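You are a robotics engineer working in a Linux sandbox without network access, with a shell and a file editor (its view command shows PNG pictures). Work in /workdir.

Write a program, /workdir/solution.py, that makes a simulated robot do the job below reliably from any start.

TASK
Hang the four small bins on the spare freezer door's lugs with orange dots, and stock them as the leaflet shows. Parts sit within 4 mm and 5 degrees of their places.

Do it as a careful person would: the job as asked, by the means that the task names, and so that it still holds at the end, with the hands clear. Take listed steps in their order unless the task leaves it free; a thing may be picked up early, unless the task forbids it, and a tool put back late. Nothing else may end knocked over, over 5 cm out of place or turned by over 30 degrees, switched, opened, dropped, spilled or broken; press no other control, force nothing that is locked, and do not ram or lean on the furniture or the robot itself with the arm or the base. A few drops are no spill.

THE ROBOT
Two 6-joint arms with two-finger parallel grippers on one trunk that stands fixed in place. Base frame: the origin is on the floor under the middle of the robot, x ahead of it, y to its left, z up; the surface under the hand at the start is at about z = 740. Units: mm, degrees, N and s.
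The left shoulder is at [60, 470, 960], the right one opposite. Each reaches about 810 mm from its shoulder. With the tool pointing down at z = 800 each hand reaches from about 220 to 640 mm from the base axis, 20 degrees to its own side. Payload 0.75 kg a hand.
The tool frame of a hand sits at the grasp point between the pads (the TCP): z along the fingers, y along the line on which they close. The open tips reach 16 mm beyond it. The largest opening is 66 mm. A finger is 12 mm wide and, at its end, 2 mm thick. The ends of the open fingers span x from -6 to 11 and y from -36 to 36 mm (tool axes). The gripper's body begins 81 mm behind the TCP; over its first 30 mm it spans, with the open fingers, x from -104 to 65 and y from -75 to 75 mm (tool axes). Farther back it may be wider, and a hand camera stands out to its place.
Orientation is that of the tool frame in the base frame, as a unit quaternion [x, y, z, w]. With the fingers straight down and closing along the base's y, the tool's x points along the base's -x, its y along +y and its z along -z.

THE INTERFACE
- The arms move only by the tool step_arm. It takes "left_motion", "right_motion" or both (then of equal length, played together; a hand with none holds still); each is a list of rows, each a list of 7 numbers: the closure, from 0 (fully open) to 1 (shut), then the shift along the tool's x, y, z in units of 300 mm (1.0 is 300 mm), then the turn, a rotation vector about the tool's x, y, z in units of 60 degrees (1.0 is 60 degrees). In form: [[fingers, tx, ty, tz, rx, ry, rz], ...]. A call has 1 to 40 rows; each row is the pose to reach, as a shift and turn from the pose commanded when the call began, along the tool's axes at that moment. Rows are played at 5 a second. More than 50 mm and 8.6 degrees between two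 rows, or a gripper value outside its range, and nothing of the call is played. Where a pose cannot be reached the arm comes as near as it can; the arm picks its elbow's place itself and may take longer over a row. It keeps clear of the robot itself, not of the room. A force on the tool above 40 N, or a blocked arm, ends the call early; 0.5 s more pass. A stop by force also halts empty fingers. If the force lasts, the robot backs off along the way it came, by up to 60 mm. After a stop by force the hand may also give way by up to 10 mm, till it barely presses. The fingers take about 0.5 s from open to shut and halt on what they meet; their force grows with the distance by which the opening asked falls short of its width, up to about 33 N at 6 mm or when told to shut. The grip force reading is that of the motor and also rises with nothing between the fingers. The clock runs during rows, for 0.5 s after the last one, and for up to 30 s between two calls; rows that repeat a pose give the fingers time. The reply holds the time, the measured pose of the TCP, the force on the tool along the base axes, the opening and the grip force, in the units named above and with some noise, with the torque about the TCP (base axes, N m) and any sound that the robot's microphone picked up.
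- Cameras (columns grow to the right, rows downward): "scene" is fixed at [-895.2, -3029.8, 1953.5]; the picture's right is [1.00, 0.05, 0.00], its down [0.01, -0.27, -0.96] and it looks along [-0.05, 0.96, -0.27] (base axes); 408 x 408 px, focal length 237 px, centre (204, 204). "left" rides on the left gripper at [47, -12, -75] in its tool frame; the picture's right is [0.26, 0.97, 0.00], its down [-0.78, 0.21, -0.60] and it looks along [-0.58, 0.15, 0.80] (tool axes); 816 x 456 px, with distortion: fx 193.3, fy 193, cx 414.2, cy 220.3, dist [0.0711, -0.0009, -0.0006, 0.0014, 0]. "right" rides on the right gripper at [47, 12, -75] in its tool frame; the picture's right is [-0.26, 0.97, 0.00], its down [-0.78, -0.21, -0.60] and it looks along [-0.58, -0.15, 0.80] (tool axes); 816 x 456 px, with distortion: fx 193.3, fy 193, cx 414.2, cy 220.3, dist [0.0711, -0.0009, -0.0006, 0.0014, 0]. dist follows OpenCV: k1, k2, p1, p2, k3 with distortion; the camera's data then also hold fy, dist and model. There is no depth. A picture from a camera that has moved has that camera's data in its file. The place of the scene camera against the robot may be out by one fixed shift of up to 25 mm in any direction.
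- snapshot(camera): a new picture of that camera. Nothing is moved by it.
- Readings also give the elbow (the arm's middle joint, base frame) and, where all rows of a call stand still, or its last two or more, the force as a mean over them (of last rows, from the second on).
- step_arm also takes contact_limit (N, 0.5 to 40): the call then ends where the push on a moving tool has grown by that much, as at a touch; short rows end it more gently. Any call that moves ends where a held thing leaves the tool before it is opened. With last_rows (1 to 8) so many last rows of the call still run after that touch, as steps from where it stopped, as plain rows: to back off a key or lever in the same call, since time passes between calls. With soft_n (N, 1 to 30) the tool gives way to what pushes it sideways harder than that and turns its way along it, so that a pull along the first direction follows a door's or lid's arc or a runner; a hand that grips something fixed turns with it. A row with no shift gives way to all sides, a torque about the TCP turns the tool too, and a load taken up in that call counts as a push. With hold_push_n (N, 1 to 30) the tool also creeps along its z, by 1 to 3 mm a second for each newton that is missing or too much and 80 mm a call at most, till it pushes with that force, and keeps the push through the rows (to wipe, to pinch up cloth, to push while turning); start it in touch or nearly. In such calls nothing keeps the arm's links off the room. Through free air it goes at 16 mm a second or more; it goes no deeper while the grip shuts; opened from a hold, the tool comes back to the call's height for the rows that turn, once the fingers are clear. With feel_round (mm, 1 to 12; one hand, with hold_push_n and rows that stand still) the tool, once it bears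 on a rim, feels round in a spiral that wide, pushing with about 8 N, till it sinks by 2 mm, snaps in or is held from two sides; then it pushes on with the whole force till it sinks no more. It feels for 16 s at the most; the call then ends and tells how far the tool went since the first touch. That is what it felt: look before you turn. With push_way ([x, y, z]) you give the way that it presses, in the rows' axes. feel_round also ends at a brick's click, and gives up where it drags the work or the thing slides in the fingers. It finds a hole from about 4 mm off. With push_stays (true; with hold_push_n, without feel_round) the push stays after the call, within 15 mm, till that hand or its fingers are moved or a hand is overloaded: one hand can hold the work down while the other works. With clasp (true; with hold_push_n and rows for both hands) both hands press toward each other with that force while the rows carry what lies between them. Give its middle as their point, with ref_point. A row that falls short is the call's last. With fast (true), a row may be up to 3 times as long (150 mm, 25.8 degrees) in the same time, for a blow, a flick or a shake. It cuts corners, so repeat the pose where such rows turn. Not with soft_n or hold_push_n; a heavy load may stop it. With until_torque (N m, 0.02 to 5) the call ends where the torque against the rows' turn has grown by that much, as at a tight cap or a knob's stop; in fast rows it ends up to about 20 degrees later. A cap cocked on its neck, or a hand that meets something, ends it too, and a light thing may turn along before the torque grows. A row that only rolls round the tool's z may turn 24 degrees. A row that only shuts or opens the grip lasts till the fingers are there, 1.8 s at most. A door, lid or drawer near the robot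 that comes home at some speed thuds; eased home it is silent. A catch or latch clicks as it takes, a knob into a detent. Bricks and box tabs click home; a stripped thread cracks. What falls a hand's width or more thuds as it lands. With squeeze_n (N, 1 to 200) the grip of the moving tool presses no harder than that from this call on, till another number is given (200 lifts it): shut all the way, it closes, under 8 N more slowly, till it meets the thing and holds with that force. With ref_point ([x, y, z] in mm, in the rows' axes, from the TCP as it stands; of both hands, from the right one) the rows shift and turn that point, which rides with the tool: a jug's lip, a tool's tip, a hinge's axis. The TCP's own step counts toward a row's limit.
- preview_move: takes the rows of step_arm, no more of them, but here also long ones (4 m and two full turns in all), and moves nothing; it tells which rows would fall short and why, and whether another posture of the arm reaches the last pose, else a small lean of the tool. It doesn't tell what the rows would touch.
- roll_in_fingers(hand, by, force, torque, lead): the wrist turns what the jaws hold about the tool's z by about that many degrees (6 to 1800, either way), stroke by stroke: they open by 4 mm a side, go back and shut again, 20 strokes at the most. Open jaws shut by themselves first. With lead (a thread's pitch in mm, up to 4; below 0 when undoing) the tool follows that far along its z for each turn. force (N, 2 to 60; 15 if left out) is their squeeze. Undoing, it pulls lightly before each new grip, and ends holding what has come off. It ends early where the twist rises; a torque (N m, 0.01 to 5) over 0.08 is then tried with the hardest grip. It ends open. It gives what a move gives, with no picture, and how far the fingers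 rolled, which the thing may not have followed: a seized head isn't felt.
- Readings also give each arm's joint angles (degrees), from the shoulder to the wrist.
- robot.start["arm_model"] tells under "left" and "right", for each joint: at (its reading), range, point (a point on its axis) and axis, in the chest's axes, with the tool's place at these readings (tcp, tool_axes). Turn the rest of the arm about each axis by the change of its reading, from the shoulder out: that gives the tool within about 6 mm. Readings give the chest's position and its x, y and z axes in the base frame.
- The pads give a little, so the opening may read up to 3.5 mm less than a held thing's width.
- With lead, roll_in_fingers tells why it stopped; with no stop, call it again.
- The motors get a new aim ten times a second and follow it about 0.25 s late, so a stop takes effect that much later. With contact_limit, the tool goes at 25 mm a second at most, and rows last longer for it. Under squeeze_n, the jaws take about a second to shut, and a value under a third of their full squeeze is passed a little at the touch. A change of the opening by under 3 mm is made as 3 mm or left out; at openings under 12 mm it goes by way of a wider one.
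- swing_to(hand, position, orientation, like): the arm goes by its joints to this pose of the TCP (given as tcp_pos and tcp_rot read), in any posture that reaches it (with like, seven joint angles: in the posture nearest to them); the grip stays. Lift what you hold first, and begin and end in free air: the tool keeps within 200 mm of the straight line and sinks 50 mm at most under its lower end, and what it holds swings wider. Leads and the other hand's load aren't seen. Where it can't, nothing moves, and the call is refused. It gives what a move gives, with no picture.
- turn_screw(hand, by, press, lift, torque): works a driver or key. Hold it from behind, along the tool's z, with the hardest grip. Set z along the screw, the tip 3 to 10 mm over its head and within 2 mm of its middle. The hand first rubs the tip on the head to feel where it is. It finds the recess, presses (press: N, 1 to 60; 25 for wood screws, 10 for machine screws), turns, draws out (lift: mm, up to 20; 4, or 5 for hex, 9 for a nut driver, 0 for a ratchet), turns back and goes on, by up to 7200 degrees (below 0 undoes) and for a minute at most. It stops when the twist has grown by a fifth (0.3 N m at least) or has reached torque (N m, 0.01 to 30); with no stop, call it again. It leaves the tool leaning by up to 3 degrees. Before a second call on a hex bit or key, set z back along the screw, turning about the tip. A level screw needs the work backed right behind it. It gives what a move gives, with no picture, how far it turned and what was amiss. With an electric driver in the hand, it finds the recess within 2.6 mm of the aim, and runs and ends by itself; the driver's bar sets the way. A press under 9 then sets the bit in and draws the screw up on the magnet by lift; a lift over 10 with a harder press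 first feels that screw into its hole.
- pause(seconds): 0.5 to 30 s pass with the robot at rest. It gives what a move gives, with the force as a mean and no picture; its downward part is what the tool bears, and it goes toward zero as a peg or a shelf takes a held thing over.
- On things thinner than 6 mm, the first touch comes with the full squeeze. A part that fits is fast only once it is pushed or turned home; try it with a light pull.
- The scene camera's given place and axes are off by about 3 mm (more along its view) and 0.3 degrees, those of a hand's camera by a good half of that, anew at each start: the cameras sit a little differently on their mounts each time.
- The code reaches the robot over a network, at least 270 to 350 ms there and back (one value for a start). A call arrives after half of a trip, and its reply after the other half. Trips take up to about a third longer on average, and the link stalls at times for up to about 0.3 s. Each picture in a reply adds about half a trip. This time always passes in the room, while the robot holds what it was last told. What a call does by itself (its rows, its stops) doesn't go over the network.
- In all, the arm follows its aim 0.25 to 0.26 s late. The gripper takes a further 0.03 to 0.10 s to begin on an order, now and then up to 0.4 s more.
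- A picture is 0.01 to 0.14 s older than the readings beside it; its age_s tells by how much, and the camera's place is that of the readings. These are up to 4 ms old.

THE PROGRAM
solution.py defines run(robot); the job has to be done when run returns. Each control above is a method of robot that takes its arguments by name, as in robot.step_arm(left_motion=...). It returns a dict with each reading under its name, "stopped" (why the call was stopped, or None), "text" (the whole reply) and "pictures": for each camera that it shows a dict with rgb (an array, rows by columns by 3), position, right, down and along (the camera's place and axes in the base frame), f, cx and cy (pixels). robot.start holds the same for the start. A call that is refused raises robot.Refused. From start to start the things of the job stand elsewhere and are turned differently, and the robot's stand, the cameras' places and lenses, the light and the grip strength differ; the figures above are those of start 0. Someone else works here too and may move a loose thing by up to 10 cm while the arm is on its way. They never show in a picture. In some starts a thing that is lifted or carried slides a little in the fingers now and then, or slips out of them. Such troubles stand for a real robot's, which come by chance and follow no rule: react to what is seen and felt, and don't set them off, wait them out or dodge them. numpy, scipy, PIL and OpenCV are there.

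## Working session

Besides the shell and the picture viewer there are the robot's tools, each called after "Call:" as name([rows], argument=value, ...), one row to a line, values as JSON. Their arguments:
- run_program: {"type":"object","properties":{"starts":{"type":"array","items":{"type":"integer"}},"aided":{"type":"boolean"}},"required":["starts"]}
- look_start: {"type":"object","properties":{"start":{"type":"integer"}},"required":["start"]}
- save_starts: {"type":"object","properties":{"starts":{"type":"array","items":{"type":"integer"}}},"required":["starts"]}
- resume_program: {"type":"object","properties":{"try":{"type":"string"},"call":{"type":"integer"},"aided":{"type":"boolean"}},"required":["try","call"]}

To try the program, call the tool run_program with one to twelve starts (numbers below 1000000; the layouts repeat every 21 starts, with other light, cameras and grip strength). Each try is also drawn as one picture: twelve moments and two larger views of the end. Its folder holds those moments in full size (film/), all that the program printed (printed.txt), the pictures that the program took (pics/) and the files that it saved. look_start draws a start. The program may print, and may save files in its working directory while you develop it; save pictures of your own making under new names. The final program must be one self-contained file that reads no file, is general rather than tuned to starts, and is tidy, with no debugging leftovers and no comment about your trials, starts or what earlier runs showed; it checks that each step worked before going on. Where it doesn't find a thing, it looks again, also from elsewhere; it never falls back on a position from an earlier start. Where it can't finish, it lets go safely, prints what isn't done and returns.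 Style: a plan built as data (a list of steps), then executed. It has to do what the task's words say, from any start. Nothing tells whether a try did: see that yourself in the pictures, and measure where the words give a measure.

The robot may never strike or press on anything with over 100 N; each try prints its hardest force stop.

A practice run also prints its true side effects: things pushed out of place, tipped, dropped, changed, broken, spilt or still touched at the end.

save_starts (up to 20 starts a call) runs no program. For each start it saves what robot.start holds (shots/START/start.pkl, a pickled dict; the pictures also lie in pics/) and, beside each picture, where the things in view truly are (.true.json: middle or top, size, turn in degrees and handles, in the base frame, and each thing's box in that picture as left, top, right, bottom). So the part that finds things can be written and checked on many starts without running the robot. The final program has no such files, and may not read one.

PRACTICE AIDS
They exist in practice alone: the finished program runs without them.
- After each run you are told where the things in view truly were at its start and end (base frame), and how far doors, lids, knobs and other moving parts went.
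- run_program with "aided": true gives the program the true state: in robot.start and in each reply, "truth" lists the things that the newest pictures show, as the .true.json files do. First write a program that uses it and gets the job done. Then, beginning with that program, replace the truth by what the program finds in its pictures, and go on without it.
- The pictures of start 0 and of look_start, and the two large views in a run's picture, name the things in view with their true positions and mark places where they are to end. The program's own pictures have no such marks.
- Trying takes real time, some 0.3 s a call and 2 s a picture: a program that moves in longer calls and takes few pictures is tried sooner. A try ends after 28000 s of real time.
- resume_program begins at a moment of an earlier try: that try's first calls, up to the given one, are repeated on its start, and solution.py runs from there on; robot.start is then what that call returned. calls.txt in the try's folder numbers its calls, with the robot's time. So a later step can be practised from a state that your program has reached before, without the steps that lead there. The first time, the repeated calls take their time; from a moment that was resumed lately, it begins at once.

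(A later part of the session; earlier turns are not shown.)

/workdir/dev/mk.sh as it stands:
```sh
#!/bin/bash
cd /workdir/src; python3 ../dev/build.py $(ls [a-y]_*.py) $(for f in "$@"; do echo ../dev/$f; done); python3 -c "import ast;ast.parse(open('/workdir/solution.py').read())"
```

```bash
cd /workdir; cat src/f_fit.py src/g_arm.py src/h_grasp.py
```

```text
from e_cal import *

# ---------------------------------------------------------------- finding

GRAZING = 0.25    # a face seen more obliquely than this cosine mirrors the room


def edges_near(shape, pose, pivot, view, solids, spread):
    """Compare a shape's outline with a picture.

    For each mark in view: how its pixel moves across the edge with the pose, how sure its place is,
    the offsets of the picture's edges near it, how likely each is the mark's, and the mark's weight.
    """
    marks = shape.marks
    sight = unit(apply(inv(pose), view.pose[:3, 3]) - marks[:, :3])
    first, second = (sight * marks[:, 6:9]).sum(axis=1), (sight * marks[:, 9:12]).sum(axis=1)
    printed = ~marks[:, 9:12].any(axis=1)
    sharp = (marks[:, 6:9] * marks[:, 9:12]).sum(axis=1) < 0.5
    first, second = first > GRAZING * sharp, second > GRAZING * sharp
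    crease = sharp & first & second
    shown = np.where(printed, first, crease | (first != second))
    shown[shown] = view.shows(apply(pose, marks[shown, :3]), solids)
    marks, crease = marks[shown], crease[shown]

    points = apply(pose, marks[:, :3])
    pixels, ahead, outside = view.project(np.array(
        [points] + [apply(pose, marks[:, :3] + 0.5 * marks[:, way]) for way in (np.s_[3:6], np.s_[12:15])]))
    normals = unit(ahead - pixels) @ [[0, 1], [-1, 0]]
    normals *= np.sign((normals * (outside - pixels)).sum(axis=1, keepdims=True))
    nudges = np.array([pivot @ twist(0.1 * step) @ inv(pivot) for step in np.eye(6)])
    rates = 10 * ((view.project(apply(nudges, points)) - pixels) * normals).sum(axis=2).T
    blur = np.hypot(norm(rates * spread, axis=1), 0.6).clip(max=16)

    reach = int(2.5 * blur.max(initial=0)) + 4
    steps = np.arange(-reach, reach + 1.0)
    line = pixels[:, None] + steps[:, None] * normals[:, None]
    colours, tint = sample(view.image, line), view.tint(marks[:, 15], line)
    change = norm(colours[:, 2:] - colours[:, :-2], axis=2)
    before, peak, after = change[:, :-2], change[:, 1:-1], change[:, 2:]
    offsets = steps[2:-2] + 0.5 * (after - before) / np.maximum(2 * peak - before - after, 1e-6)
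    inner, outer = np.maximum(tint[:, :-4], tint[:, 1:-3]), tint[:, 4:]
    clear = sample(view.clear, line) > 0.7
    likely = (ramp(peak / (colours[:, 2:-2].max(axis=2) + 0.1), 0.025, 0.2) * np.sqrt(inner)
              * np.where(crease[:, None], outer, 1 - np.where(marks[:, 15:] == GREY, 0, 0.75) * outer)
              * (peak > before) * (peak >= after) * clear[:, :-4] * clear[:, 4:])
    weights = (4 * norm(ahead - pixels, axis=1)).clip(max=1) * np.where(crease, 0.5, 1)
    return rates, blur, offsets.clip(-reach, reach), likely, weights


class Fit:
    """The pose at which a shape lies best on the edges in some pictures.

    The spread tells how far the first guess may be off, as shifts and turns in the pivot's frame.
    """

    def __init__(self, shape, guess, views, spread, solids=(), pivot=None):
        start = guess @ shape.middle if pivot is None else pivot
        spread, state, local = np.array(spread, float), np.zeros(6), inv(start) @ guess
        for scale in 1, 0.8, 0.6, 0.4, 0.25, 0.15, 0.08, 0.04, 0, 0:
            pivot = start @ twist(state)
            firmness, pull = np.diag(spread ** -2), -state / spread ** 2
            agreed = self.seen = 0.0
            for view in views:
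                rates, blur, offsets, likely, weights = edges_near(
                    shape, pivot @ local, pivot, view, solids, scale * spread)
                shares = likely * np.exp(-0.5 * (offsets / blur[:, None]) ** 2)
                total = shares.sum(axis=1)
                trust = 0.3 * weights / (total + 0.15) / blur ** 2
                firmness = firmness + rates.T @ (rates * (trust * total)[:, None])
                pull = pull + rates.T @ (trust * (shares * offsets).sum(axis=1))
                agreed += weights @ (likely * (abs(offsets) < 1.2)).sum(axis=1).clip(max=0.3) / 0.3
                self.seen += weights.sum()
            state = state + np.linalg.solve(firmness, pull)
        self.pose = start @ twist(state) @ local
        self.doubt = np.sqrt(np.diag(inv(firmness)))
        self.edges = agreed / (self.seen + 3)
        self.colour = support(shape, self.pose[None], views, solids)[0]


def support(shape, poses, views, solids=()):
    """For each pose, how well the pictures show the shape's colours there, up to 1."""
    coat = shape.coat
    points = apply(poses, coat[:, :3]).swapaxes(0, 1)
    normals = (coat[:, 3:6] @ poses[:, :3, :3].swapaxes(1, 2)).swapaxes(0, 1)
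    sums, counts = np.zeros((2,) + points.shape[:2])
    for view in views:
        facing = (normals * unit(view.pose[:3, 3] - points)).sum(axis=2)
        shown = view.shows(points, solids) * np.where(normals.any(axis=2), ramp(facing, 0.1, 0.5), 1)
        sums += shown * view.tint(coat[:, 6], view.project(points))
        counts += shown
    has, lacks = coat[:, 7] > 0, coat[:, 7] < 0
    return (sums[has].sum(axis=0) / (counts[has].sum(axis=0) + 2)
            - sums[lacks].sum(axis=0) / (counts[lacks].sum(axis=0) + 2))


def guesses(shape, views, xs, ys, count):
    """Poses between the bounds at which the shape, standing on the table, may be."""
    hearts = np.array(list(itertools.product(np.arange(*xs, 4), np.arange(*ys, 4), [TABLE + 3 + shape.heart[2]])))
    shown = np.array([view.shows(hearts) for view in views])
    tinted = np.array([sample(view.tints[shape.tint], view.project(hearts)) for view in views])
    votes = (tinted * shown).sum(axis=0) / (shown.sum(axis=0) + 0.5)
    turns = turn("z", np.arange(0, shape.symmetry or 1, 6 if shape is BIN else 15)) @ shift(-np.array(shape.heart))
    hearts = hearts[np.argsort(-votes)[:min(40000 // len(turns), (votes > 0.15).sum())]]
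    if not len(hearts):
        return []
    poses = (np.array([shift(heart) for heart in hearts])[:, None] @ turns).reshape(-1, 4, 4)
    values = np.concatenate([support(shape, part, views) for part in np.array_split(poses, len(poses) // 2000 + 1)])
    found = []
    while len(found) < count and values.max() > 0.2:
        found.append(poses[values.argmax()])
        values[norm(poses[:, :3, 3] - found[-1][:3, 3], axis=1) < 25] = 0
    return found
from f_fit import *

# ------------------------------------------------------------------ motion

LINK_MASSES = np.array([0.8, 0.8, 0.32, 0.41, 0.12, 0.6])    # kg
LINK_MIDDLES = [(0, 0, 0), (20, 0, 220), (0, 0, 105), (0, 0, 50), (0, 0, 40), (0, 0, 85)]
SAG = np.array([0, 0.17, 0.19, 0.9, 0.5, 0])                 # degrees for each N m
FRICTION = np.array([0.25, 0, 0.4, 0.2, 0.13, 0.25])         # degrees
LOAD_FRICTION = np.array([0, 0.09, 0, 0, 0, 0])              # degrees for each N m
AMPLE = 12.0                                                 # mm of room beyond which more is no better
JUMP = np.array([0.2, 0.2, 0.25, 0.4, 0.4, 0.4])             # degrees, the least that a joint moves


def gravity_torques(hand, joints):
    frames = chain(hand, joints)[:6]
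    middles = np.array([apply(frame, middle) for frame, middle in zip(frames, LINK_MIDDLES)])
    torques = []
    for k, (frame, axis) in enumerate(zip(frames, JOINT_AXES)):
        moment = np.cross(LINK_MASSES[k:] @ (middles[k:] - frame[:3, 3]), [0, 0, -9.81e-3])
        torques.append(moment @ (frame[:3, 2] * MIRROR[hand] if axis == "z" else frame[:3, 1]))
    return np.array(torques)


def roomy(hand, joints):
    """Whether a posture is far from the joints' limits and has the wrist well before the shoulder."""
    frames = chain(hand, joints)
    ahead = (frames[4][:3, 3] - SHOULDER[hand]) @ frames[0][:3, 0]
    return joint_room(joints) > 3 and joints[2] > 35 and ahead > 110


def joint_line(a, b, step):
    count = max(1, int(np.ceil(np.abs(b - a).max() / step)))
    return a + np.linspace(0, 1, count + 1)[1:, None] * (b - a)


class Arm:
    """One arm, driven so that its true tool, not its command, gets where it is sent."""

    def __init__(self, robot, hand):
        self.robot, self.hand = robot, hand
        self.note(robot.start)
        self.calibration = Calibration(hand, self.read_tool, robot.start["pictures"][hand])
        self.closure, self.command = 0.0, None
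        self.bias, self.drag = np.zeros(6), np.zeros(6)    # learnt changes to sag and friction
        self.held, self.hold = None, None    # the thing in the hand, and its pose in the tool's frame
        self.grasp, self.trail = None, []    # the last grasp, and the postures since it was in free air

    def note(self, reply):
        self.read_tool = shift(reply[f"{self.hand}_tcp_pos"])
        self.read_tool[:3, :3] = Rotation.from_quat(reply[f"{self.hand}_tcp_rot"]).as_matrix()
        self.joints = inverse(self.hand, self.read_tool)
        if np.isnan(self.joints).any():
            self.joints = np.delete(reply[f"{self.hand}_joint angles"], 2)
        self.opening = reply[f"{self.hand}_grip_width"]

    @property
    def tool(self):
        return self.calibration.tool(self.joints)

    def look(self):
        picture = self.robot.snapshot(camera=self.hand)["pictures"][self.hand]
        view = View(picture, self.calibration, self.opening)
        self.joints = view.joints
        return view

    def lead(self, joints, way):
        """The command that brings the joints here against sag and friction, moving the given way."""
        torques = gravity_torques(self.hand, joints)
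        friction = FRICTION + LOAD_FRICTION * abs(torques) + self.drag
        return joints + way * friction - SAG * torques + self.bias

    def take_over(self):
        """Make the commanded pose a known one."""
        self.command = self.lead(self.joints, 0)
        pose = forward(self.hand, self.command)
        self.note(self.robot.swing_to(
            hand=self.hand, position=pose[:3, 3].tolist(), like=np.insert(self.command, 2, 0).tolist(),
            orientation=Rotation.from_matrix(pose[:3, :3]).as_quat().tolist()))

    def send(self, commands, **options):
        """Play commanded joint angles, one set to a row."""
        for first in range(0, len(commands), 40):
            part = commands[first:first + 40]
            steps = inv(forward(self.hand, self.command)) @ forward(self.hand, np.array(part))
            rows = [[self.closure] + (untwist(step) / np.repeat([300, 60], 3)).tolist() for step in steps]
            reply = self.robot.step_arm(**{f"{self.hand}_motion": rows}, **options)
            self.note(reply)
            self.command = part[-1]
            astray = abs(np.delete(reply[f"{self.hand}_joint angles"], 2) - self.command).max() > 12
            if reply["stopped"] or astray:
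                self.take_over()
                raise Trouble(f"the {self.hand} arm was stopped: {reply['stopped'] or 'it left its path'}")

    def follow(self, path, speed, free=True):
        """Follow a path of joint angles at so many mm a row; in free air, learn what it fell short."""
        if self.command is None:
            self.take_over()
        last, way, commands = self.joints, np.zeros(6), [self.command]
        for joints in path:
            way = np.clip(way + (joints - last) / 0.1, -1, 1)
            commands += list(joint_line(commands[-1], self.lead(joints, way), 0.5))
            last = joints
        tools = forward(self.hand, np.array(commands))
        steps = np.array([untwist(step) for step in inv(tools[:-1]) @ tools[1:]])
        lengths = np.max([norm(steps[:, :3], axis=1), 5.5 * norm(steps[:, 3:], axis=1),
                          5 * abs(np.diff(commands, axis=0)).max(axis=1)], axis=0)
        reached = np.r_[0, np.cumsum(lengths + 1e-6)]
        count = int(reached[-1] / speed) + (4 if reached[-1] > 3 * speed else 2)
        rates = np.minimum(np.minimum(np.arange(count), np.arange(count)[::-1]) + 1, 3)
        marks = np.cumsum(rates) / rates.sum() * reached[-1]
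        rows = np.transpose([np.interp(marks, reached, angles) for angles in np.transpose(commands)])
        self.send(list(rows) + [rows[-1]] * 2 + [self.lead(last, 0)])
        if free:
            short = np.clip(last - self.joints, -0.6, 0.6)
            self.bias = np.clip(self.bias + 0.5 * short * abs(way), -0.9, 0.9)
            self.drag = np.clip(self.drag + 0.15 * short * way, -0.5 * FRICTION - 0.1, 0.5)

    def line(self, start, goal, step=8.0):
        """Joint angles along a straight way of the tool; None if it leaves the arm's range."""
        move = untwist(inv(start) @ goal)
        count = int(max(norm(move[:3]), 4 * norm(move[3:])) / step) + 1
        path = self.calibration.joints(start @ np.array([twist(move * k / count) for k in range(count + 1)]))
        if joint_room(path[1:]).min() > -5 and abs(np.diff(path, axis=0)).max() < 3 * step:
            return path[1:]
        return None

    def glide(self, *goals, speed=10.0, free=True):
        """Go straight from goal to goal."""
        lines = [self.line(start, goal) for start, goal in zip((self.tool,) + goals, goals)]
        if any(line is None for line in lines):
            raise Trouble(f"the {self.hand} arm cannot go straight to its goal")
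        self.trail += [self.joints] + list(np.vstack(lines))[:-1]
        self.follow(np.vstack(lines), speed, free)

    def retrace(self):
        """Back out along the way by which the hand has glided in."""
        trail, self.trail = self.trail, []
        if trail:
            self.follow(trail[::-1], 8, free=False)

    def settle(self, goal, point=(0, 0, 0), tolerance=1.0, heights=0.3, tries=6):
        """Bring a point of the tool to its goal. Joints move in jumps, so as few as can be are moved."""
        weights = np.array([1, 1, heights, 0.5, 0.5, 0.5])    # for each mm along x, y, z and each degree

        def miss(joints):
            tool = self.calibration.tool(joints)
            return weights * np.r_[apply(tool, point) - apply(goal, point), untwist(inv(goal) @ tool)[3:]]

        def correction(chosen):
            step = np.zeros(6)
            step[list(chosen)] = np.linalg.lstsq(rates[:, chosen], -now, rcond=0.01)[0]
            too_fine = np.maximum(JUMP - abs(step), 0)[list(chosen)] * norm(rates[:, chosen], axis=0)
            return np.sum((now + rates @ step) ** 2) + np.sum(0.2 + too_fine ** 2), list(step)

        for _ in range(tries):
            now = miss(self.joints)
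            if norm(now) < tolerance:
                break
            if norm(now) > 25:
                raise Trouble(f"the {self.hand} arm is far from its goal")
            rates = np.transpose([miss(self.joints + step) - now for step in np.eye(6)])
            _, step = min(correction(chosen) for count in range(1, 7)
                          for chosen in itertools.combinations(range(6), count))
            self.follow([self.joints + step], 10)
        return norm(miss(self.joints))

    def grip(self, opening, squeeze=200, rows=3):
        """Set the fingers to an opening, or shut them on a thing."""
        if self.command is None:
            self.take_over()
        self.closure = 1 - opening / FULL_OPENING
        self.send([self.command] * rows, squeeze_n=squeeze)

    def solids(self):
        """The hand and forearm as they stand."""
        frames = self.calibration.frames(self.joints)
        return [Solid(apply(frames[6], hand_skin(self.opening))),
                rod(frames[2][:3, 3], frames[4][:3, 3], 50, 6)]

    def clearance(self, path, solids, skin, far=60.0):
        """Least distance of the forearm, and of points that ride with the tool, from the solids."""
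        frames = self.calibration.frames(np.atleast_2d(path))
        far = least_gap(apply(frames[3], FOREARM_SKIN), solids, far)
        return least_gap(apply(frames[6], skin), solids, far)

    def easiest(self, runs, costs, solids, opening, least):
        """Value and index of the best of several runs of tool poses, each with its tightest first.

        The value is the room (mm) that the hand has, less the cost and less for joints near their limits.
        """
        paths = self.calibration.joints(runs)
        limits = joint_room(paths).min(axis=1)
        costs = costs + 0.5 * np.maximum(14 - limits, 0)
        best, skin = (-np.inf, None), hand_skin(opening)
        for k in np.argsort(costs):
            needed = max(least, best[0] + costs[k])
            if (limits[k] >= min(least, 0) and needed < AMPLE
                    and least_gap(apply(runs[k, 0], skin), solids, needed + 0.1) > needed):
                room = self.clearance(paths[k], solids, skin, AMPLE)
                if room > needed:
                    best = (room - costs[k], k)
        return best

    def skin(self):
        """Points on the hand and on what it holds, in the tool's frame."""
        load = [apply(self.hold, self.held.shape.skin)] if self.held else []
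        return np.vstack([hand_skin(self.opening)] + load)

    def rise(self, solids, heights=range(0, 121, 15)):
        """Go straight up until the hand, with what it holds, is well clear of the solids."""
        best, tool, skin = (-np.inf, None), self.tool, self.skin()
        for height in heights:
            path = self.line(tool, shift(0, 0, height) @ tool)
            room = -np.inf if path is None else self.clearance(path[-1], solids, skin, 24)
            if room < best[0] - 3:
                break
            if room > best[0] + 2:
                best = (room, path if height else None)
        if best[1] is not None:
            self.follow(best[1], 12)

    def vias(self, start, goal):
        """Postures above, behind and beside the direct way between two postures."""
        for share, back, aside, up in itertools.product(
                (0, 0.33, 0.67, 1), (0, 45, 100, 170), (0, -80, 80), (0, 50, 110, 180)):
            direct = start + share * (goal - start)
            joints = self.calibration.joints(shift(-back, aside, up) @ self.calibration.tool(direct))
            if joint_room(joints) > -99 and (back or up):
                yield np.r_[joints[:3], direct[3:]]
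                if not aside and abs(joints - direct).max() < 50:
                    yield joints

    def route(self, goal, solids, margin):
        """The shortest path of joint angles to the goal that keeps off the solids, or None."""
        start, skin = self.joints, self.skin()
        ends = [self.clearance(joints, solids, skin) - 2 for joints in (start, goal)]

        def is_open(a, b):
            path = joint_line(a, b, 1.5)
            needed = np.min([np.full(len(path), margin)] + [
                gap + margin / 45 * abs(path - end).max(axis=1) for gap, end in zip(ends, (start, goal))], axis=0)
            needed = 2 * (needed // 2)
            return all(self.clearance(path[needed == gap], solids, skin, gap + 1) > gap for gap in np.unique(needed))

        if is_open(start, goal):
            return joint_line(start, goal, 4)
        nodes = np.array([start, goal] + [via for via in self.vias(start, goal) if roomy(self.hand, via)
                                          and self.clearance(via, solids, skin, margin + 6) > margin + 5])
        lengths = norm((nodes[:, None] - nodes) * [1, 1, 1, 0.5, 0.5, 0.3], axis=2) + 3
        lengths[0, 1], checked = np.inf, set()
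        for _ in range(150):
            _, before = dijkstra(lengths, indices=0, return_predecessors=True)
            stops = [1]
            while stops[0] > 0:
                stops.insert(0, before[stops[0]])
            if stops[0] < 0:
                return None
            for a, b in zip(stops, stops[1:]):
                if (a, b) not in checked and not is_open(nodes[a], nodes[b]):
                    near = [norm(nodes - nodes[end], axis=1) < (12 if end > 1 else 1) for end in (a, b)]
                    lengths[np.ix_(*near)] += 25
                    lengths[a, b] = np.inf
                    break
                checked.add((a, b))
            else:
                return np.vstack([joint_line(nodes[a], nodes[b], 4) for a, b in zip(stops, stops[1:])])

    def travel(self, goal, solids):
        """Go to a pose round the solids; the tighter the way, the slower."""
        joints = self.calibration.joints(goal)
        if joint_room(joints) < -5:
            raise Trouble(f"the {self.hand} arm cannot reach its goal")
        self.trail = []
        for margin in 24, 14, 8:
            path = self.route(joints, solids, margin)
            if path is not None:
                return self.follow(path, margin if self.held else 1.3 * margin)
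        raise Trouble(f"the {self.hand} arm finds no free way")
from g_arm import *

# ------------------------------------------------------------------ grasps

# The tool's pose on a thing, the width between the pads, the openings to come and to go with,
# and how much room (mm) another grasp may have more before it is preferred.
Grasp = collections.namedtuple("Grasp", "pose width coming going cost")
# The poses through which a thing goes, where it comes to rest when let go, and the cost of that way.
Way = collections.namedtuple("Way", "poses rest cost")

BACK_OFF = shift(0, 0, -50)
LEAVING = np.array([shift(0, 0, -12), shift(0, 0, -25), BACK_OFF])
BIN_DEPTH = 1.5       # of a hung bin's origin in the door
HOOK_HEIGHT = 44.0    # of the lugs' middle over a hung bin's underside
RAISED = 21.5         # from where it hangs, a bin's hooks pass between the lugs
RIM = (-36.6, 57.0)   # the inner side and the top of the front rim, from the middle of a bin's floor


def bin_grasps():
    """By a side wall, between the hook and the rounded front corner."""
    for side, pitch, roll in itertools.product((1, -1), range(35, 70, 5), (0, 180)):
        tool = aim((0, side * 86.8, 80), 0, pitch, roll)
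        tool = shift(-0.5 - apply(tool, FINGER[0].corners)[:, 0].max(), 0, 0) @ tool
        while FINGER[0].gap(apply(inv(tool), (-30, 0, 60)) * [1, 0, 1] + [0, 6, 0]) > 1:
            tool = shift(0, 0, -0.25) @ tool
        yield Grasp(tool, 5, 24, 12.5, 0.15 * (pitch - 35) + 2 * (roll == 0))


def can_grasps():
    """Near the top: only the thin ends of the fingers fit between the cans in a bin."""
    for height, pitch, roll in itertools.product((76, 85, 93), range(0, 75, 5), (0, 180)):
        tool = aim((0, 0, height), 0, pitch, roll) @ shift(-3.5, 0, -9)
        yield Grasp(tool, 52, FULL_OPENING, 56, 0.02 * pitch + 1.5 * (roll > 0) + 0.012 * (height - 76) ** 2)


def pack_grasps(shape, bites, offsets=(0,)):
    """Across the thin side, cocked by so many degrees, with the far pad biting so deep.

    A cocked hand leans back from the pack, which the arms need to reach the door. The shallower
    the bite, the more of that lean the grip keeps.
    """
    depth, _, height = shape.size
    for (cock, bite), lean, offset, roll in itertools.product(bites, range(-60, 61, 5), offsets, (90, -90)):
        turned = turn("y", 180 - cock) @ turn("x", lean) @ turn("z", roll)
        lowest = min(apply(turned, [(-2, 0, 16), (9, 0, 16)]), key=lambda corner: corner[2])
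        below = depth * np.tan(np.radians(cock)) + bite
        across = turn("y", -cock)[:3, 0]
        width = across @ [depth, 0, below]
        tool = shift([-depth / 2, offset, height - below] + across * width / 2 - lowest) @ turned
        yield Grasp(tool, width, min(width + 20, FULL_OPENING), depth + 16,
                    0.02 * abs(lean) + 0.12 * abs(offset) + 0.25 * max(11 - bite, 0) ** 1.5)


COCKED = ((9, 11), (13, 8), (16, 6))
CARRYING = {BIN: list(bin_grasps()), CAN: list(can_grasps()),
            CARTON: list(pack_grasps(CARTON, COCKED, (-10, 0, 10))), BOX: list(pack_grasps(BOX, COCKED))}
PASSING = {**CARRYING, **{shape: list(pack_grasps(shape, [(0, 28)])) for shape in (CARTON, BOX)}}
NUDGING = {BIN: CARRYING[BIN], CAN: [grasp._replace(coming=57) for grasp in CARRYING[CAN]],
           **{shape: list(pack_grasps(shape, [(cock, 5) for cock in range(20, 39, 2)])) for shape in (CARTON, BOX)}}


def twins(shape, pose):
    """The poses at which a shape looks as it does at this one."""
    return pose @ turn("z", np.arange(0, 360, shape.symmetry or 5))


def ways_in(shape, place):
    """Ways into a place on the door. A pack goes in tilted and stands up when it is let go."""
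    if shape is BIN:
        stations = ((-50, RAISED), (-24, RAISED), (0, RAISED), (0, 0))
        return [Way([place @ shift(x, 0, z) for x, z in stations], place, 0)]
    if shape is CAN:
        stations = ((-60, 104), (0, 104), (0, 62), (0, 0))
        return [Way([place @ shift(x, 0, z) @ twin for x, z in stations], place, 0) for twin in twins(CAN, np.eye(4))]
    ways, half = [], shape.size[0] / 2
    for tilt in (0, 4, 8, *range(10, 23)):
        edge = max(-half, RIM[0] + RIM[1] * np.tan(np.radians(tilt)))
        stations = ((RIM[0] - 33, RIM[1] + 16, tilt + 6), (RIM[0] + 12, RIM[1] + 9, tilt + 6), (edge, 0, tilt))
        ways.append(Way([place @ shift(x, 0, z) @ turn("y", -angle) @ shift(half, 0, 0) for x, z, angle in stations],
                        place @ shift(edge + half, 0, 0), 0.15 * tilt + 1.5 * (edge + half)))
    return ways


def ways_down(shape, pose):
    return [Way([twin @ shift(0, 0, 30), twin], twin, 0) for twin in twins(shape, pose)]
```

```bash
cd /workdir; cat src/i_job.py
```

```text
from h_grasp import *

# --------------------------------------------------------------------- job

# Tool poses (x, y, z, heading, pitch, roll) that show the door's dots from many sides, and the table.
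DOOR_LOOKS = {
    "left": [(380, 310, 970, 10, 25, 5), (390, 260, 1090, -55, 45, -85), (430, 240, 1110, -55, 30, -80),
             (450, 290, 990, -70, 30, -70), (440, 30, 1010, 5, 20, 50), (350, 30, 1040, -20, 20, 5),
             (300, 110, 1010, 0, 40, -15), (370, 120, 1090, 5, 70, 85), (500, 110, 960, 10, 60, 20)],
    "right": [(380, -120, 1030, 20, 30, 15), (320, -70, 980, -10, 25, -5), (400, 0, 1090, 25, 40, 35),
              (360, 100, 1080, 45, 40, 15), (460, -20, 1010, 45, 40, -25), (430, 10, 1090, 50, 30, 70),
              (400, -60, 1080, 55, 20, 60), (440, -120, 1030, 85, 25, 80), (420, -200, 1000, 60, 55, 90)]}
TABLE_LOOKS = {
    "left": [(440, 340, 1020, 0, 0, 0), (470, 120, 1000, -20, 25, 0)],
    "right": [(480, -60, 1010, 20, 30, 0), (560, -260, 1000, 0, 35, 0), (420, -330, 980, 0, 35, 0)]}
PARKED = {"left": aim((300, 470, 1130), 0, 0), "right": aim((300, -470, 1130), 0, 0)}
FURNITURE = [block((330, 1000), (-900, 900), (690, TABLE + 14)), block((-200, 200), (-600, 600), (600, 850))]
UNSEEN = [block((590, 800), (-200, 450), (700, 1240)), block((300, 900), (-900, 1000), (700, TABLE + 135))]

# How far a thing may be from where it is thought to be: mm along and degrees about its own axes.
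ON_TABLE = (6, 6, 0.7, 0.01, 0.01, 6)
ON_DOOR = (6, 5, 2, 0.7, 1.5, 5)
AT_FINGERS = (2, 2, 0.7, 0.3, 0.3, 2)
IN_HAND = {BIN: (1.5, 0.3, 1, 0.05, 4, 0.7), CAN: (2, 0.5, 3, 2, 5, 2),
           CARTON: (0.8, 1.5, 2, 3, 4, 1), BOX: (0.8, 1.5, 2, 3, 4, 1)}
DROOP = 1.0       # degrees by which a bin hangs from its one wall
TOLERANCE = 2.8   # mm and degrees by which a thing may be seen off its place
TRIES = 8

Move = collections.namedtuple("Move", "value arm thing pose grasp")
NO_MOVE = Move(-np.inf, None, None, None, None)
DETOUR = 5.0    # mm of room that setting a thing down on the way must gain


class Job:
    """What is known of the table and the door, and the skills that change them."""

    def __init__(self, robot, plan):
        self.wanted = collections.Counter(step.shape for step in plan)
        self.arms = [Arm(robot, hand) for hand in ("left", "right")]
        self.door, self.levels, self.things = None, None, []
        self.span, self.vacated = (np.inf, -np.inf), []

    # ---- the room

    def screens(self, but=None):
        """The solids that may hide a thing."""
        return ([solid.moved(self.door) for solid in DOOR]
                + [solid for thing in self.things if thing is not but and thing.shape is not BIN
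                   for solid in thing.solids])

    def obstacles(self, arm, but=None):
        """The solids to keep off. Beyond the span of the job's things, clutter is assumed."""
        solids = FURNITURE + [solid for other in self.arms if other is not arm for solid in other.solids()]
        if not self.things:
            return solids + UNSEEN
        for margin, height in (12, 80), (45, 135):
            solids += [block((330, 1000), ys, (TABLE, TABLE + height))
                       for ys in ((-900, self.span[0] - margin), (self.span[1] + margin, 1000))]
        return (solids + [solid.moved(self.door) for solid in DOOR]
                + [solid for thing in self.things if thing not in (but, arm.held) for solid in thing.solids])

    def park(self, arm):
        if norm(arm.tool[:3, 3] - PARKED[arm.hand][:3, 3]) > 40:
            arm.travel(PARKED[arm.hand], self.obstacles(arm))

    def take_turn(self, arm):
        for other in self.arms:
            if other is not arm:
                self.park(other)

    def tour(self, arm, looks):
        self.take_turn(arm)
        arm.grip(0)
        views = []
        for look in looks:
            arm.travel(aim(look[:3], *look[3:]), self.obstacles(arm))
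            views.append(arm.look())
        return views

    def survey(self):
        """Find the door, calibrate both arms on it, and find the things."""
        views = []
        for arm in self.arms:
            seen = self.tour(arm, DOOR_LOOKS[arm.hand] + TABLE_LOOKS[arm.hand])
            self.door, self.levels = arm.calibration.settle(seen, self.door)
            views += seen
        self.find(views)

    def find(self, views):
        for shape, count in (self.wanted - collections.Counter(thing.shape for thing in self.things)).items():
            fits = [Fit(shape, guess, views, (8, 8, 3, 0.01, 0.01, 8), self.screens())
                    for guess in guesses(shape, views, (320, 720), (-400, 640), count + 5)]
            for fit in sorted(fits, key=lambda fit: -fit.edges * fit.colour):
                others = [solid for thing in self.things for solid in thing.solids]
                if count and fit.edges > 0.6 and least_gap(apply(fit.pose, shape.skin), others) > -2:
                    self.things.append(Thing(shape, fit.pose))
                    count -= 1
        ys = np.concatenate([apply(thing.pose, thing.shape.skin)[:, 1] for thing in self.things])
        self.span = min(self.span[0], ys.min()), max(self.span[1], ys.max())

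    def review(self):
        """Look over the table again and find the loose things anew."""
        views = [view for arm in self.arms for view in self.tour(arm, TABLE_LOOKS[arm.hand])]
        self.things = [thing for thing in self.things if thing.step]
        self.find(views)

    def measure(self, arm, thing, spread):
        """Look at a thing from where the arm is, note its pose, and return how far that has changed."""
        view, shape, pivot = arm.look(), thing.shape, None
        if thing is arm.held:
            thing.pose, shape = view.tool @ arm.hold, shape.gripped
            pivot = thing.pose @ shift(apply(inv(arm.hold), PADS))
        fit = Fit(shape, thing.pose, [view], np.multiply(spread, [1] * 5 + [bool(shape.symmetry) or 0.01]),
                  self.screens(thing), pivot)
        if fit.edges < 0.45:
            raise Trouble(f"the {shape.name} is not where it should be")
        change, thing.pose = shape.apart(thing.pose, fit.pose), fit.pose
        if thing is arm.held:
            arm.hold = inv(view.tool) @ fit.pose
        self.last_fit = fit
        return change

    # ---- choosing

    def best_way(self, arm, solids, hold, opening, ways):
        """The value of the roomiest way for a thing held so, and that way."""
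        tools = np.array([way.poses[::-1] for way in ways]) @ inv(hold)
        value, index = arm.easiest(np.concatenate([tools, tools[:, :1] @ LEAVING], axis=1),
                                   np.array([way.cost for way in ways]), solids, opening, -3 if arm.held else 0)
        return value, None if index is None else ways[index]

    def endings(self, thing, grasps, ways):
        """The arms and grasps with which a thing can go one of the ways, best first."""
        found = []
        for arm in self.arms:
            solids = self.obstacles(arm, thing)
            for grasp in grasps[thing.shape]:
                value, way = self.best_way(arm, solids, inv(grasp.pose), grasp.going, ways)
                if way:
                    found.append((value - grasp.cost, arm, grasp, way))
        return sorted(found, key=lambda ending: -ending[0])

    def best_move(self, thing, pose, endings):
        """The best way to take a thing from a pose so that one of the endings follows."""
        best, poses = NO_MOVE, twins(thing.shape, pose)
        solids = {arm: self.obstacles(arm, thing) for arm in self.arms}
        for value, arm, grasp, way in endings:
            if value <= best.value:
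                break
            tools = poses @ grasp.pose
            swing = abs(arm.calibration.joints(tools) - arm.calibration.joints(way.poses[0] @ grasp.pose))
            ease, index = arm.easiest(np.stack([tools, tools @ BACK_OFF, shift(0, 0, 25) @ tools], axis=1),
                                      0.012 * np.nansum(swing, axis=1), solids[arm], grasp.coming, 2.5)
            if value + 0.8 * (ease - AMPLE) > best.value:
                best = Move(value + 0.8 * (ease - AMPLE), arm, thing, poses[index], grasp)
        return best

    def staging_poses(self, thing):
        """Poses on the flat ground that other things have left, between two of them or at one."""
        spots = [pose[:3, 3] for pose in self.vacated]
        spots = [(a + b) / 2 for a, b in itertools.combinations_with_replacement(spots, 2)
                 if norm(a - b) < 120 and abs(a[2] - b[2]) < 2 and (thing.shape is CAN or a is not b)]
        others = [solid for other in self.things if other is not thing for solid in other.solids]
        poses = [shift(spot) @ turn("z", heading) for spot in spots
                 for heading in ((0, -20, 20, -40, -60) if thing.shape.symmetry else (0,))]
        return [pose for pose in poses if least_gap(apply(pose, thing.shape.skin), others) > 12]

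    def choose(self, things, ways):
        """A move of one of the things toward its place, and the ways for that move.

        A thing that is awkward to take straight there is first set down where it is easier to take.
        """
        endings = self.endings(things[0], CARRYING, ways)
        best = max((self.best_move(thing, thing.pose, endings) for thing in things), key=lambda move: move.value), ways
        worth = best[0].value
        for thing in things if endings and worth < endings[0][0] - DETOUR else ():
            onward = [self.best_move(thing, pose, endings) for pose in self.staging_poses(thing)]
            for later in sorted(onward, key=lambda move: -move.value):
                if later.value - DETOUR <= worth:
                    break
                down = ways_down(thing.shape, later.pose)
                move = self.best_move(thing, thing.pose, self.endings(thing, PASSING, down))
                if min(later.value - DETOUR, move.value) > worth:
                    best, worth = (move, down), min(later.value - DETOUR, move.value)
        if best[0] is NO_MOVE:
            raise Trouble(f"no arm can bring a {things[0].shape.name} to its place")
        return best

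    # ---- handling

    def pick(self, move, lift):
        arm, thing, grasp = move.arm, move.thing, move.grasp
        self.take_turn(arm)
        thing.pose, arm.grasp = move.pose, grasp
        arm.grip(grasp.coming)
        arm.travel(thing.pose @ grasp.pose @ BACK_OFF, self.obstacles(arm))
        if self.measure(arm, thing, ON_DOOR if thing.step else ON_TABLE) > 8:
            raise Trouble(f"the {thing.shape.name} has moved")
        arm.settle(thing.pose @ grasp.pose @ BACK_OFF, tolerance=2)
        arm.glide(thing.pose @ grasp.pose)
        if thing.shape is not BIN:
            self.measure(arm, thing, AT_FINGERS)
        arm.settle(thing.pose @ grasp.pose, heights=0.7)
        arm.grip(0, thing.shape.squeeze, rows=7)
        if not grasp.width - 12 < arm.opening < grasp.width + 4:
            raise Trouble(f"the fingers missed the {thing.shape.name}")
        if thing.shape is BIN:
            self.measure(arm, thing, AT_FINGERS)
        arm.held, arm.hold, arm.trail = thing, inv(arm.tool) @ thing.pose, []
        if not thing.step:
            self.vacated.append(thing.pose)
        arm.glide(shift(0, 0, lift) @ arm.tool, speed=6)
        if thing.shape is BIN:
            grip = shift(grasp.pose[:3, 3])
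            arm.hold = arm.hold @ grip @ turn("x", DROOP * np.sign(grip[1, 3])) @ inv(grip)
        self.measure(arm, thing, IN_HAND[thing.shape])

    def way_for(self, arm, ways):
        """The best of the ways for the thing as it now sits in the hand."""
        _, way = self.best_way(arm, self.obstacles(arm), arm.hold, arm.grasp.going, ways)
        if not way:
            raise Trouble(f"the {arm.held.shape.name} sits badly in the fingers")
        return way

    def carry(self, arm, ways):
        """Bring the held thing to the start of a way, and return that way."""
        arm.rise(self.obstacles(arm))
        for _ in range(3):
            way = self.way_for(arm, ways)
            arm.travel(way.poses[0] @ inv(arm.hold), self.obstacles(arm))
            if self.measure(arm, arm.held, IN_HAND[arm.held.shape]) < 3:
                return way
        raise Trouble(f"the {arm.held.shape.name} keeps sliding in the fingers")

    def steer(self, arm, pose, tolerance=1.0, speed=8):
        """Bring the held thing to a pose."""
        goal = pose @ inv(arm.hold)
        arm.glide(goal, speed=speed)
        arm.settle(goal, arm.hold[:3, 3], tolerance)

    def set_down(self, arm, way):
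        for pose in way.poses[1:-1]:
            self.steer(arm, pose, 1.5)
        self.steer(arm, shift(0, 0, 5) @ way.poses[-1])
        height = (arm.tool @ arm.hold)[2, 3] - way.poses[-1][2, 3]
        arm.glide(shift(0, 0, -height - 1) @ arm.tool, speed=4, free=False)
        self.let_go(arm, way.rest)

    def hang(self, arm, place):
        """Lead the bin in by the corner that is held, feel for the rib, push it home and lower it."""
        side = np.sign(inv(arm.hold)[1, 3])

        def pose(near, far, across=0.0, height=RAISED):
            yaw = np.degrees(np.arctan2(side * (far - near), 176))
            return place @ shift((near + far) / 2 + 36, side * across, height) @ turn("z", yaw) @ shift(-36, 0, 0)

        def push(*poses):
            arm.glide(*(pose @ inv(arm.hold) for pose in poses), speed=5, free=False)
            if (inv(poses[-1]) @ arm.tool @ arm.hold)[0, 3] < -8:
                raise Trouble("the bin catches on the door")

        self.steer(arm, pose(-39, -50, -3))
        push(pose(-26, -38, -3), pose(-26, -38, 3))
        push(pose(-20, -20, 2))
        push(pose(-5, -5))
        self.measure(arm, arm.held, IN_HAND[BIN])
        self.steer(arm, pose(-3, -3))
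        push(pose(1.5, 2.5))
        push(pose(1.5, 2.5, 0, -2))
        self.let_go(arm, place)

    def let_go(self, arm, rest):
        thing = arm.held
        arm.grip(arm.grasp.going, rows=5)
        arm.held, thing.pose = None, rest
        arm.glide(arm.tool @ BACK_OFF, speed=8)
        arm.trail = []
        self.measure(arm, thing, ON_DOOR if thing.step else ON_TABLE)

    def recover(self):
        """Back out of a trouble, put down what is held, and look at the table again."""
        for arm in self.arms:
            if arm.held and arm.opening < arm.grasp.width - 12:
                arm.held.step, arm.held = None, None
            if arm.trail and not arm.held:
                arm.grip(arm.grasp.going)
            arm.retrace()
            if arm.held:
                arm.held.step = None
                self.set_down(arm, self.carry(arm, ways_down(arm.held.shape, self.vacated[-1])))
        self.review()

    # ---- the steps

    def place_of(self, step):
        column = DOT_SIDES[step.column].mean()
        height = LUG_HEIGHTS[self.levels[step.column][step.level]] - HOOK_HEIGHT
        place = self.door @ shift(BIN_DEPTH, column, height)
        if step.shape is BIN:
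            return place
        holder = min((thing.pose for thing in self.things if thing.shape is BIN),
                     key=lambda pose: norm(pose[:3, 3] - place[:3, 3]))
        return place @ shift(0.5, step.across + np.clip(0.6 * (inv(place) @ holder)[1, 3], -1.5, 1.5), 3)

    def bring(self, step):
        """Take a loose thing to the step's place, or nearer to it."""
        place = self.place_of(step)
        ways = ways_in(step.shape, place)
        loose = [thing for thing in self.things if thing.shape is step.shape and not thing.step]
        if not loose:
            raise Trouble(f"no loose {step.shape.name} is in sight")
        move, chosen = self.choose(loose, ways)
        self.pick(move, 25)
        way = self.carry(move.arm, chosen)
        move.thing.step = step if chosen is ways else None
        if move.thing.step and step.shape is BIN:
            self.hang(move.arm, place)
        else:
            self.set_down(move.arm, way)

    def adjust(self, thing):
        """Lift a thing that is on the door a little, and put it right."""
        place = self.place_of(thing.step)
        ways = [way._replace(poses=way.poses[-1:]) for way in ways_in(thing.shape, place)]
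        move = self.best_move(thing, thing.pose, self.endings(thing, NUDGING, ways))
        if move is NO_MOVE:
            raise Trouble(f"no arm can put the {thing.shape.name} right")
        if thing.shape is BIN:
            self.pick(move, RAISED + place[2, 3] - thing.pose[2, 3])
            self.hang(move.arm, place)
        else:
            self.pick(move, 5)
            self.set_down(move.arm, self.way_for(move.arm, ways))

    def perform(self, step):
        """Work on a step until a look shows that it is done."""
        for _ in range(TRIES):
            try:
                thing = next((thing for thing in self.things if thing.step is step), None)
                if not thing:
                    self.bring(step)
                elif step.shape.apart(thing.pose, self.place_of(step)) > TOLERANCE:
                    self.adjust(thing)
                else:
                    return
            except Trouble as trouble:
                print(f"To {step.words}: {trouble}; trying again.")
                self.recover()
        raise Trouble("too many tries")


LEFT, RIGHT = LOWER, UPPER = 0, 1
Step = collections.namedtuple("Step", "words shape column level across")
PLAN = [
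    Step("hang the lower left bin", BIN, LEFT, LOWER, 0),
    Step("hang the lower right bin", BIN, RIGHT, LOWER, 0),
    Step("stand the left can in the lower left bin", CAN, LEFT, LOWER, 56.5),
    Step("stand the middle can in the lower left bin", CAN, LEFT, LOWER, 0),
    Step("stand the right can in the lower left bin", CAN, LEFT, LOWER, -56.5),
    Step("stand the left carton in the lower right bin", CARTON, RIGHT, LOWER, 42),
    Step("stand the right carton in the lower right bin", CARTON, RIGHT, LOWER, -42),
    Step("hang the upper left bin", BIN, LEFT, UPPER, 0),
    Step("hang the upper right bin", BIN, RIGHT, UPPER, 0),
    Step("stand the box in the upper left bin", BOX, LEFT, UPPER, 0),
]
```

```bash
cd /workdir/dev; cut -c1-260 base.py; echo -----; cat spy.py; echo -----; cat ex8.py; echo -----; cat ex9.py; echo ----; cat p1.py; echo ---; cat build.py; echo ---; cat fake.py
```

```text
import pickle,time
np.set_printoptions(suppress=True,precision=1,linewidth=170)
def known(robot):
    arms={h:Arm(robot,h) for h in ('left','right')}
    for s in (0,2,3,6,10,12,15,19):
        st,cv=pickle.load(open('/workdir/dev/calv.pkl','rb'))[s]
        if np.allclose(st,robot.start['left_tcp_pos'],atol=1.0):
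            for h,a in arms.items(): a.calibration.adopt(cv[h][0]); a.calibration.white=cv[h][1]
            return arms,shift(626,166 if s==10 else 116,740),s
    raise SystemExit('unknown start')
NAMES={'small door bin':BIN,'peach nectar can':CAN,'lemon ice carton':CARTON,'freeze pop box':BOX}
def true_things(truth):
    out=[]
    for t in truth or []:
        if t['name'] in NAMES:
            sh=NAMES[t['name']]; th=Thing(sh,shift(t['centre'])@turn('z',t['yaw']+90)@shift(0,0,-sh.size[2]/2)); th.raw=t; out.append(th)
    return out
def peek(robot,a,shape,near,tag=''):
    sn=robot.snapshot(camera=a.hand); LOG.append((tag,a.hand,a.opening,sn['pictures'][a.hand],sn['truth']))
    ts=[t for t in true_things(sn['truth']) if t.shape is shape]
    if not ts: print(tag,'unseen'); return None
    t=min(ts,key=lambda t:norm(t.pose[:3,3]-near[:3,3])); r=t.raw
    print(tag,r['centre'],r['yaw'],r['tilt'],{k:v for k,v in r.items() if k not in('name','centre','yaw','tilt','size','foot_top_z')},'want',apply(near,shape.middle[:3,3]),'open',a.opening); return t
LOG=[]
def cocked(shape,al,be,off,flip,extra=8):
    d,w,H=shape.size; h=d*np.tan(np.radians(al))+extra; op=d*np.cos(np.radians(al))+h*np.sin(np.radians(al))
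    R=turn('y',180-al)@turn('x',be)@turn('z',flip); c=turn('y',-al)[:3,0]
    return shift(np.array([-d/2,off,H-h])+c*op/2-16*R[:3,2])@R,op
-----
import traceback,builtins
LOGF=open('log.txt','w')
def print(*a): builtins.print(*a,file=LOGF,flush=True)
MEAS=[]; SNAPS=[]
class Spy:
    def __init__(s,r): s.r=r; s.start=r.start; s.Refused=r.Refused; s.truth=r.start.get('truth'); s.t=0; s.n=0; s.pic=None; s.prev=None
    job=None
    def watch(s,truth):
        if not s.job or not truth: return
        held=[a.held for a in s.job.arms if a.held]
        for t in true_things(truth):
            c=np.array(t.raw['centre']); ds=[norm(apply(u.pose,u.shape.middle[:3,3])-c) for u in s.job.things if u.shape is t.shape]+[norm(apply(a.tool@a.hold,a.held.shape.middle[:3,3])-c) for a in s.job.arms if a.held]
            if ds and min(ds)>9 and s.job.door is not None: print('   WATCH',s.n,t.shape.name,c,t.raw['yaw'],t.raw['tilt'],f'{min(ds):.0f}')
    def __getattr__(s,k):
        f=getattr(s.r,k)
        def call(**kw):
            x=f(**kw); s.t=x.get('t',s.t); s.n+=1
            if k=='snapshot': s.truth=x.get('truth'); s.pic=x['pictures'][kw['camera']]; SNAPS.append(dict(n=s.n,hand=kw['camera'],pic=packpic(s.pic),truth=s.truth,reply={a:b for a,b in x.items() if a not in('pictures','truth')},prev=s.prev))
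            else: s.prev={a:b for a,b in x.items() if a not in('pictures','truth')}
            if k=='snapshot': s.watch(x.get('truth'))
            if x.get('stopped'): print('   STOP',k,x['stopped'])
            snd=[l for l in x.get('text','').split('\n') if not l.startswith(('t:','left_','right_','chest','taken','left joints allow','right joints allow'))]
            if snd: print('   TEXT',s.n,snd)
            return x
        return call
def terr(truth,thing):
    ts=[t for t in true_things(truth) if t.shape is thing.shape]
    if not ts: return None,'unseen'
    m=apply(thing.pose,thing.shape.middle[:3,3]); t=min(ts,key=lambda t:norm(np.array(t.raw['centre'])-m)); r=t.raw
    sym=thing.shape.symmetry; dy=((heading_of(thing.pose)-r['yaw']-90+sym/2)%sym-sym/2) if sym else 0
    return t,f"true{np.array(r['centre'],float)} yaw{(r['yaw']+180)%180-90:.0f} tilt{r['tilt']}/{r['foot_top_z'][1]-r['foot_top_z'][0]-thing.shape.size[2]:.0f} err{m-r['centre']} dyaw{dy:.1f} tilt{tilt_of(thing.pose):.1f}"
def packpic(p): return dict(p,rgb=cv2.imencode('.png',p['rgb'])[1])
def instrument(spy):
    m0=Job.measure
    def measure(self,arm,thing,spread,*a,**k):
        import sys
        tag=sys._getframe(1).f_code.co_name; guess=arm.tool@arm.hold if thing is arm.held else thing.pose; fit=None
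        try:
            r=m0(self,arm,thing,spread,*a,**k); fit=self.last_fit; return r
        finally:
            print(f' {spy.n} {tag}',terr(spy.truth,thing)[1],f'e{fit.edges:.2f} c{fit.colour:.2f} n{fit.seen:.0f}' if fit else 'FAILED',f'op{arm.opening}',f'd{r:.1f}' if fit else '')
            MEAS.append(dict(n=spy.n,tag=tag,hand=arm.hand,opening=arm.opening,pic=packpic(spy.pic),truth=spy.truth,shape=thing.shape.name,guess=guess,pose=thing.pose,held=thing is arm.held,spread=spread,cal=dict(arm.calibration.__dict__),door=self.door,others=[(t.shape.name,t.pose) for t in self.things if t is not thing]))
    Job.measure=measure
    s0=Arm.settle
    def settle(self,goal,*a,**k):
        n=spy.n; r=s0(self,goal,*a,**k)
        if spy.n-n>2 or r>1.5: print(f'   settle {spy.n-n} tries miss {r:.1f}',self.tool[:3,3]-goal[:3,3],'bias',self.bias)
        return r
    Arm.settle=settle
    t0=Arm.route
    def route(self,goal,solids,margin):
        t=time.time(); p=t0(self,goal,solids,margin)
        if p is None or margin<24 or time.time()-t>2: print(f'   route m{margin}',None if p is None else len(p),f'{time.time()-t:.1f}s')
        return p
    Arm.route=route
    p0=Job.pick
    def pick(self,m,*a,**k):
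        g=m.grasp.pose; print(f'  move {m.arm.hand} v{m.value:.1f} from{m.pose[:2,3].round()} hd{heading_of(m.pose):.0f} tcp{g[:3,3].round()} z{g[:3,2].round(2)} x{g[:3,0].round(1)}'); return p0(self,m,*a,**k)
    Job.pick=pick
def known_job(robot):
    spy=Spy(robot); instrument(spy); job=Job(spy,PLAN); arms,job.door,s=known(spy); job.arms=list(arms.values()); spy.job=job; job.levels=[[0,4],[1,5]]
    job.things=true_things(robot.start['truth']); ys=np.concatenate([apply(t.pose,t.shape.skin)[:,1] for t in job.things]); job.span=ys.min(),ys.max()
    return spy,job
-----
def run(robot):
    spy,job=known_job(robot)
    try:
        for step in PLAN:
            print(step.words,f't{spy.t:.0f}'); job.perform(step)
    except Exception: builtins.print(step.words,traceback.format_exc()[-200:]); print(traceback.format_exc())
    pickle.dump(MEAS,open('meas.pkl','wb'))
-----
def run(robot):
    spy=Spy(robot); job=Job(spy); t=time.time()
    try:
        job.survey({BIN:4,CAN:3,CARTON:2,BOX:1})
        print(job.door[:3,3],job.levels.tolist(),len(job.things),time.time()-t)
    except Exception: print(traceback.format_exc()[-300:])
    pickle.dump((dict(robot.start,pictures={h:packpic(p) for h,p in robot.start['pictures'].items()}),SNAPS),open('snaps.pkl','wb'))
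    print(SNAPS[0]['reply'].keys())
----
# offline check of the planner on true layouts
from d9 import *
from i_job import *
def tiny(m):
    g=m.grasp.pose; return f'{m.arm.hand[0]} v{m.value:.1f} from{m.pose[:2,3].round()} hd{heading_of(m.pose):.0f} tcp{g[:3,3].round()} z{g[:3,2].round(2)} x{g[:3,0].round(1)}'
class Rb: pass
def layout(s):
    r=Rb(); r.start=pickle.load(open(f'../shots/{s}/start.pkl','rb')); job=Job(r,PLAN)
    job.door=shift(626,166 if s==10 else 116,740); job.levels=[[0,4],[1,5]]
    seen={}
    import json,glob
    for f in glob.glob(f'../shots/{s}/pics/*.true.json'):
        d=json.load(open(f)); d=d if isinstance(d,list) else d.get('things',d)
        for t in true_things(d): seen[tuple(t.raw['centre'])]=t
    job.things=list(seen.values())
    if len(job.things)<10:
        for t in scene(s)[1]:
            if min(norm(t.pose[:3,3]-u.pose[:3,3]) for u in job.things)>20: job.things.append(t)
    pass; ys=np.concatenate([apply(t.pose,t.shape.skin)[:,1] for t in job.things]); job.span=ys.min(),ys.max()
    for a in job.arms: a.joints=a.calibration.joints(PARKED[a.hand])
    return job
if __name__=='__main__':
  for s in map(int,sys.argv[1:]):
    job=layout(s); print('start',s,len(job.things))
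    import os
    order=eval(os.environ.get('O','range(10)'))
    for step in [PLAN[i] for i in order]:
        place=job.place_of(step); ways=ways_in(step.shape,place)
        while True:
            t=time.time(); loose=[x for x in job.things if x.shape is step.shape and x.step is None]
            if not loose: break
            try: m,ch=job.choose(loose,ways)
            except Trouble as e: print(e); break
            v,w=job.best_way(m.arm,job.obstacles(m.arm,m.thing),inv(m.grasp.pose),m.grasp.going,ch)
            print(step.shape.name,step.across,'' if ch is ways else 'RELAY',tiny(m),f'| room{v+w.cost:.1f} tilt{tilt_of(w.poses[-1]):.0f} hd{heading_of(w.poses[-1]):.0f}',m.arm.calibration.joints(w.poses[-1]@m.grasp.pose).round().astype(int),f'{time.time()-t:.1f}s')
            job.vacated.append(m.thing.pose); m.thing.pose=place if ch is ways else w.poses[-1]
            if ch is ways: m.thing.step=step; break
---
import sys,re
out=[]
for f in sys.argv[1:]:
    t=open(f).read()
    t=re.sub(r'^from [a-z]_\w+ import \*\n\n*','',t,flags=re.M)
    out.append(t.strip('\n'))
open('/workdir/solution.py','w').write('\n\n\n'.join(out)+'\n')
---
# dry run of solution.py against an ideal arm, to catch plain errors
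import sys,pickle,time,numpy as np; sys.path.insert(0,'/workdir'); import solution as S
class R:
    class Refused(Exception): pass
    def __init__(s):
        s.start=pickle.load(open('/workdir/shots/0/start.pkl','rb')); s.r=dict(s.start); s.n=0; s.M={}
        for h in ('left','right'):
            M=S.shift(s.r[h+'_tcp_pos']); M[:3,:3]=S.Rotation.from_quat(s.r[h+'_tcp_rot']).as_matrix(); s.M[h]=M
        s.mt={h:S.inv(s.M[h])@S.eye_pose(s.start['pictures'][h]) for h in s.M}
    def out(s):
        for h,M in s.M.items(): s.r[h+'_tcp_pos']=M[:3,3]; s.r[h+'_tcp_rot']=S.Rotation.from_matrix(M[:3,:3]).as_quat()
        s.r['stopped']=None; return dict(s.r)
    def swing_to(s,hand,position,orientation,like=None):
        M=S.shift(position); M[:3,:3]=S.Rotation.from_quat(orientation).as_matrix(); s.M[hand]=M; return s.out()
    def step_arm(s,**k):
        for h in s.M:
            rows=k.get(h+'_motion')
            if rows:
                P=[np.eye(4)]+[S.twist(np.array(r[1:])*np.repeat([300,60],3)) for r in rows]; s.n+=len(rows)
                for a,b in zip(P,P[1:]):
                    d=S.untwist(S.inv(a)@b); assert S.norm(d[:3])<50 and S.norm(d[3:])<8.6,d
                s.M[h]=s.M[h]@P[-1]; s.r[h+'_grip_width']=66*(1-rows[-1][0])
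        return s.out()
    def snapshot(s,camera):
        C=s.M[camera]@s.mt[camera]; return {'pictures':{camera:dict(s.start['pictures'][camera],position=C[:3,3],right=C[:3,0],down=C[:3,1],along=C[:3,2])}}
r=R(); t=time.time(); S.run(r); print('rows',r.n,time.time()-t)
```

```bash
cd /workdir/dev; ./mk.sh base.py spy.py ex8.py
```

```text
(no output)
```

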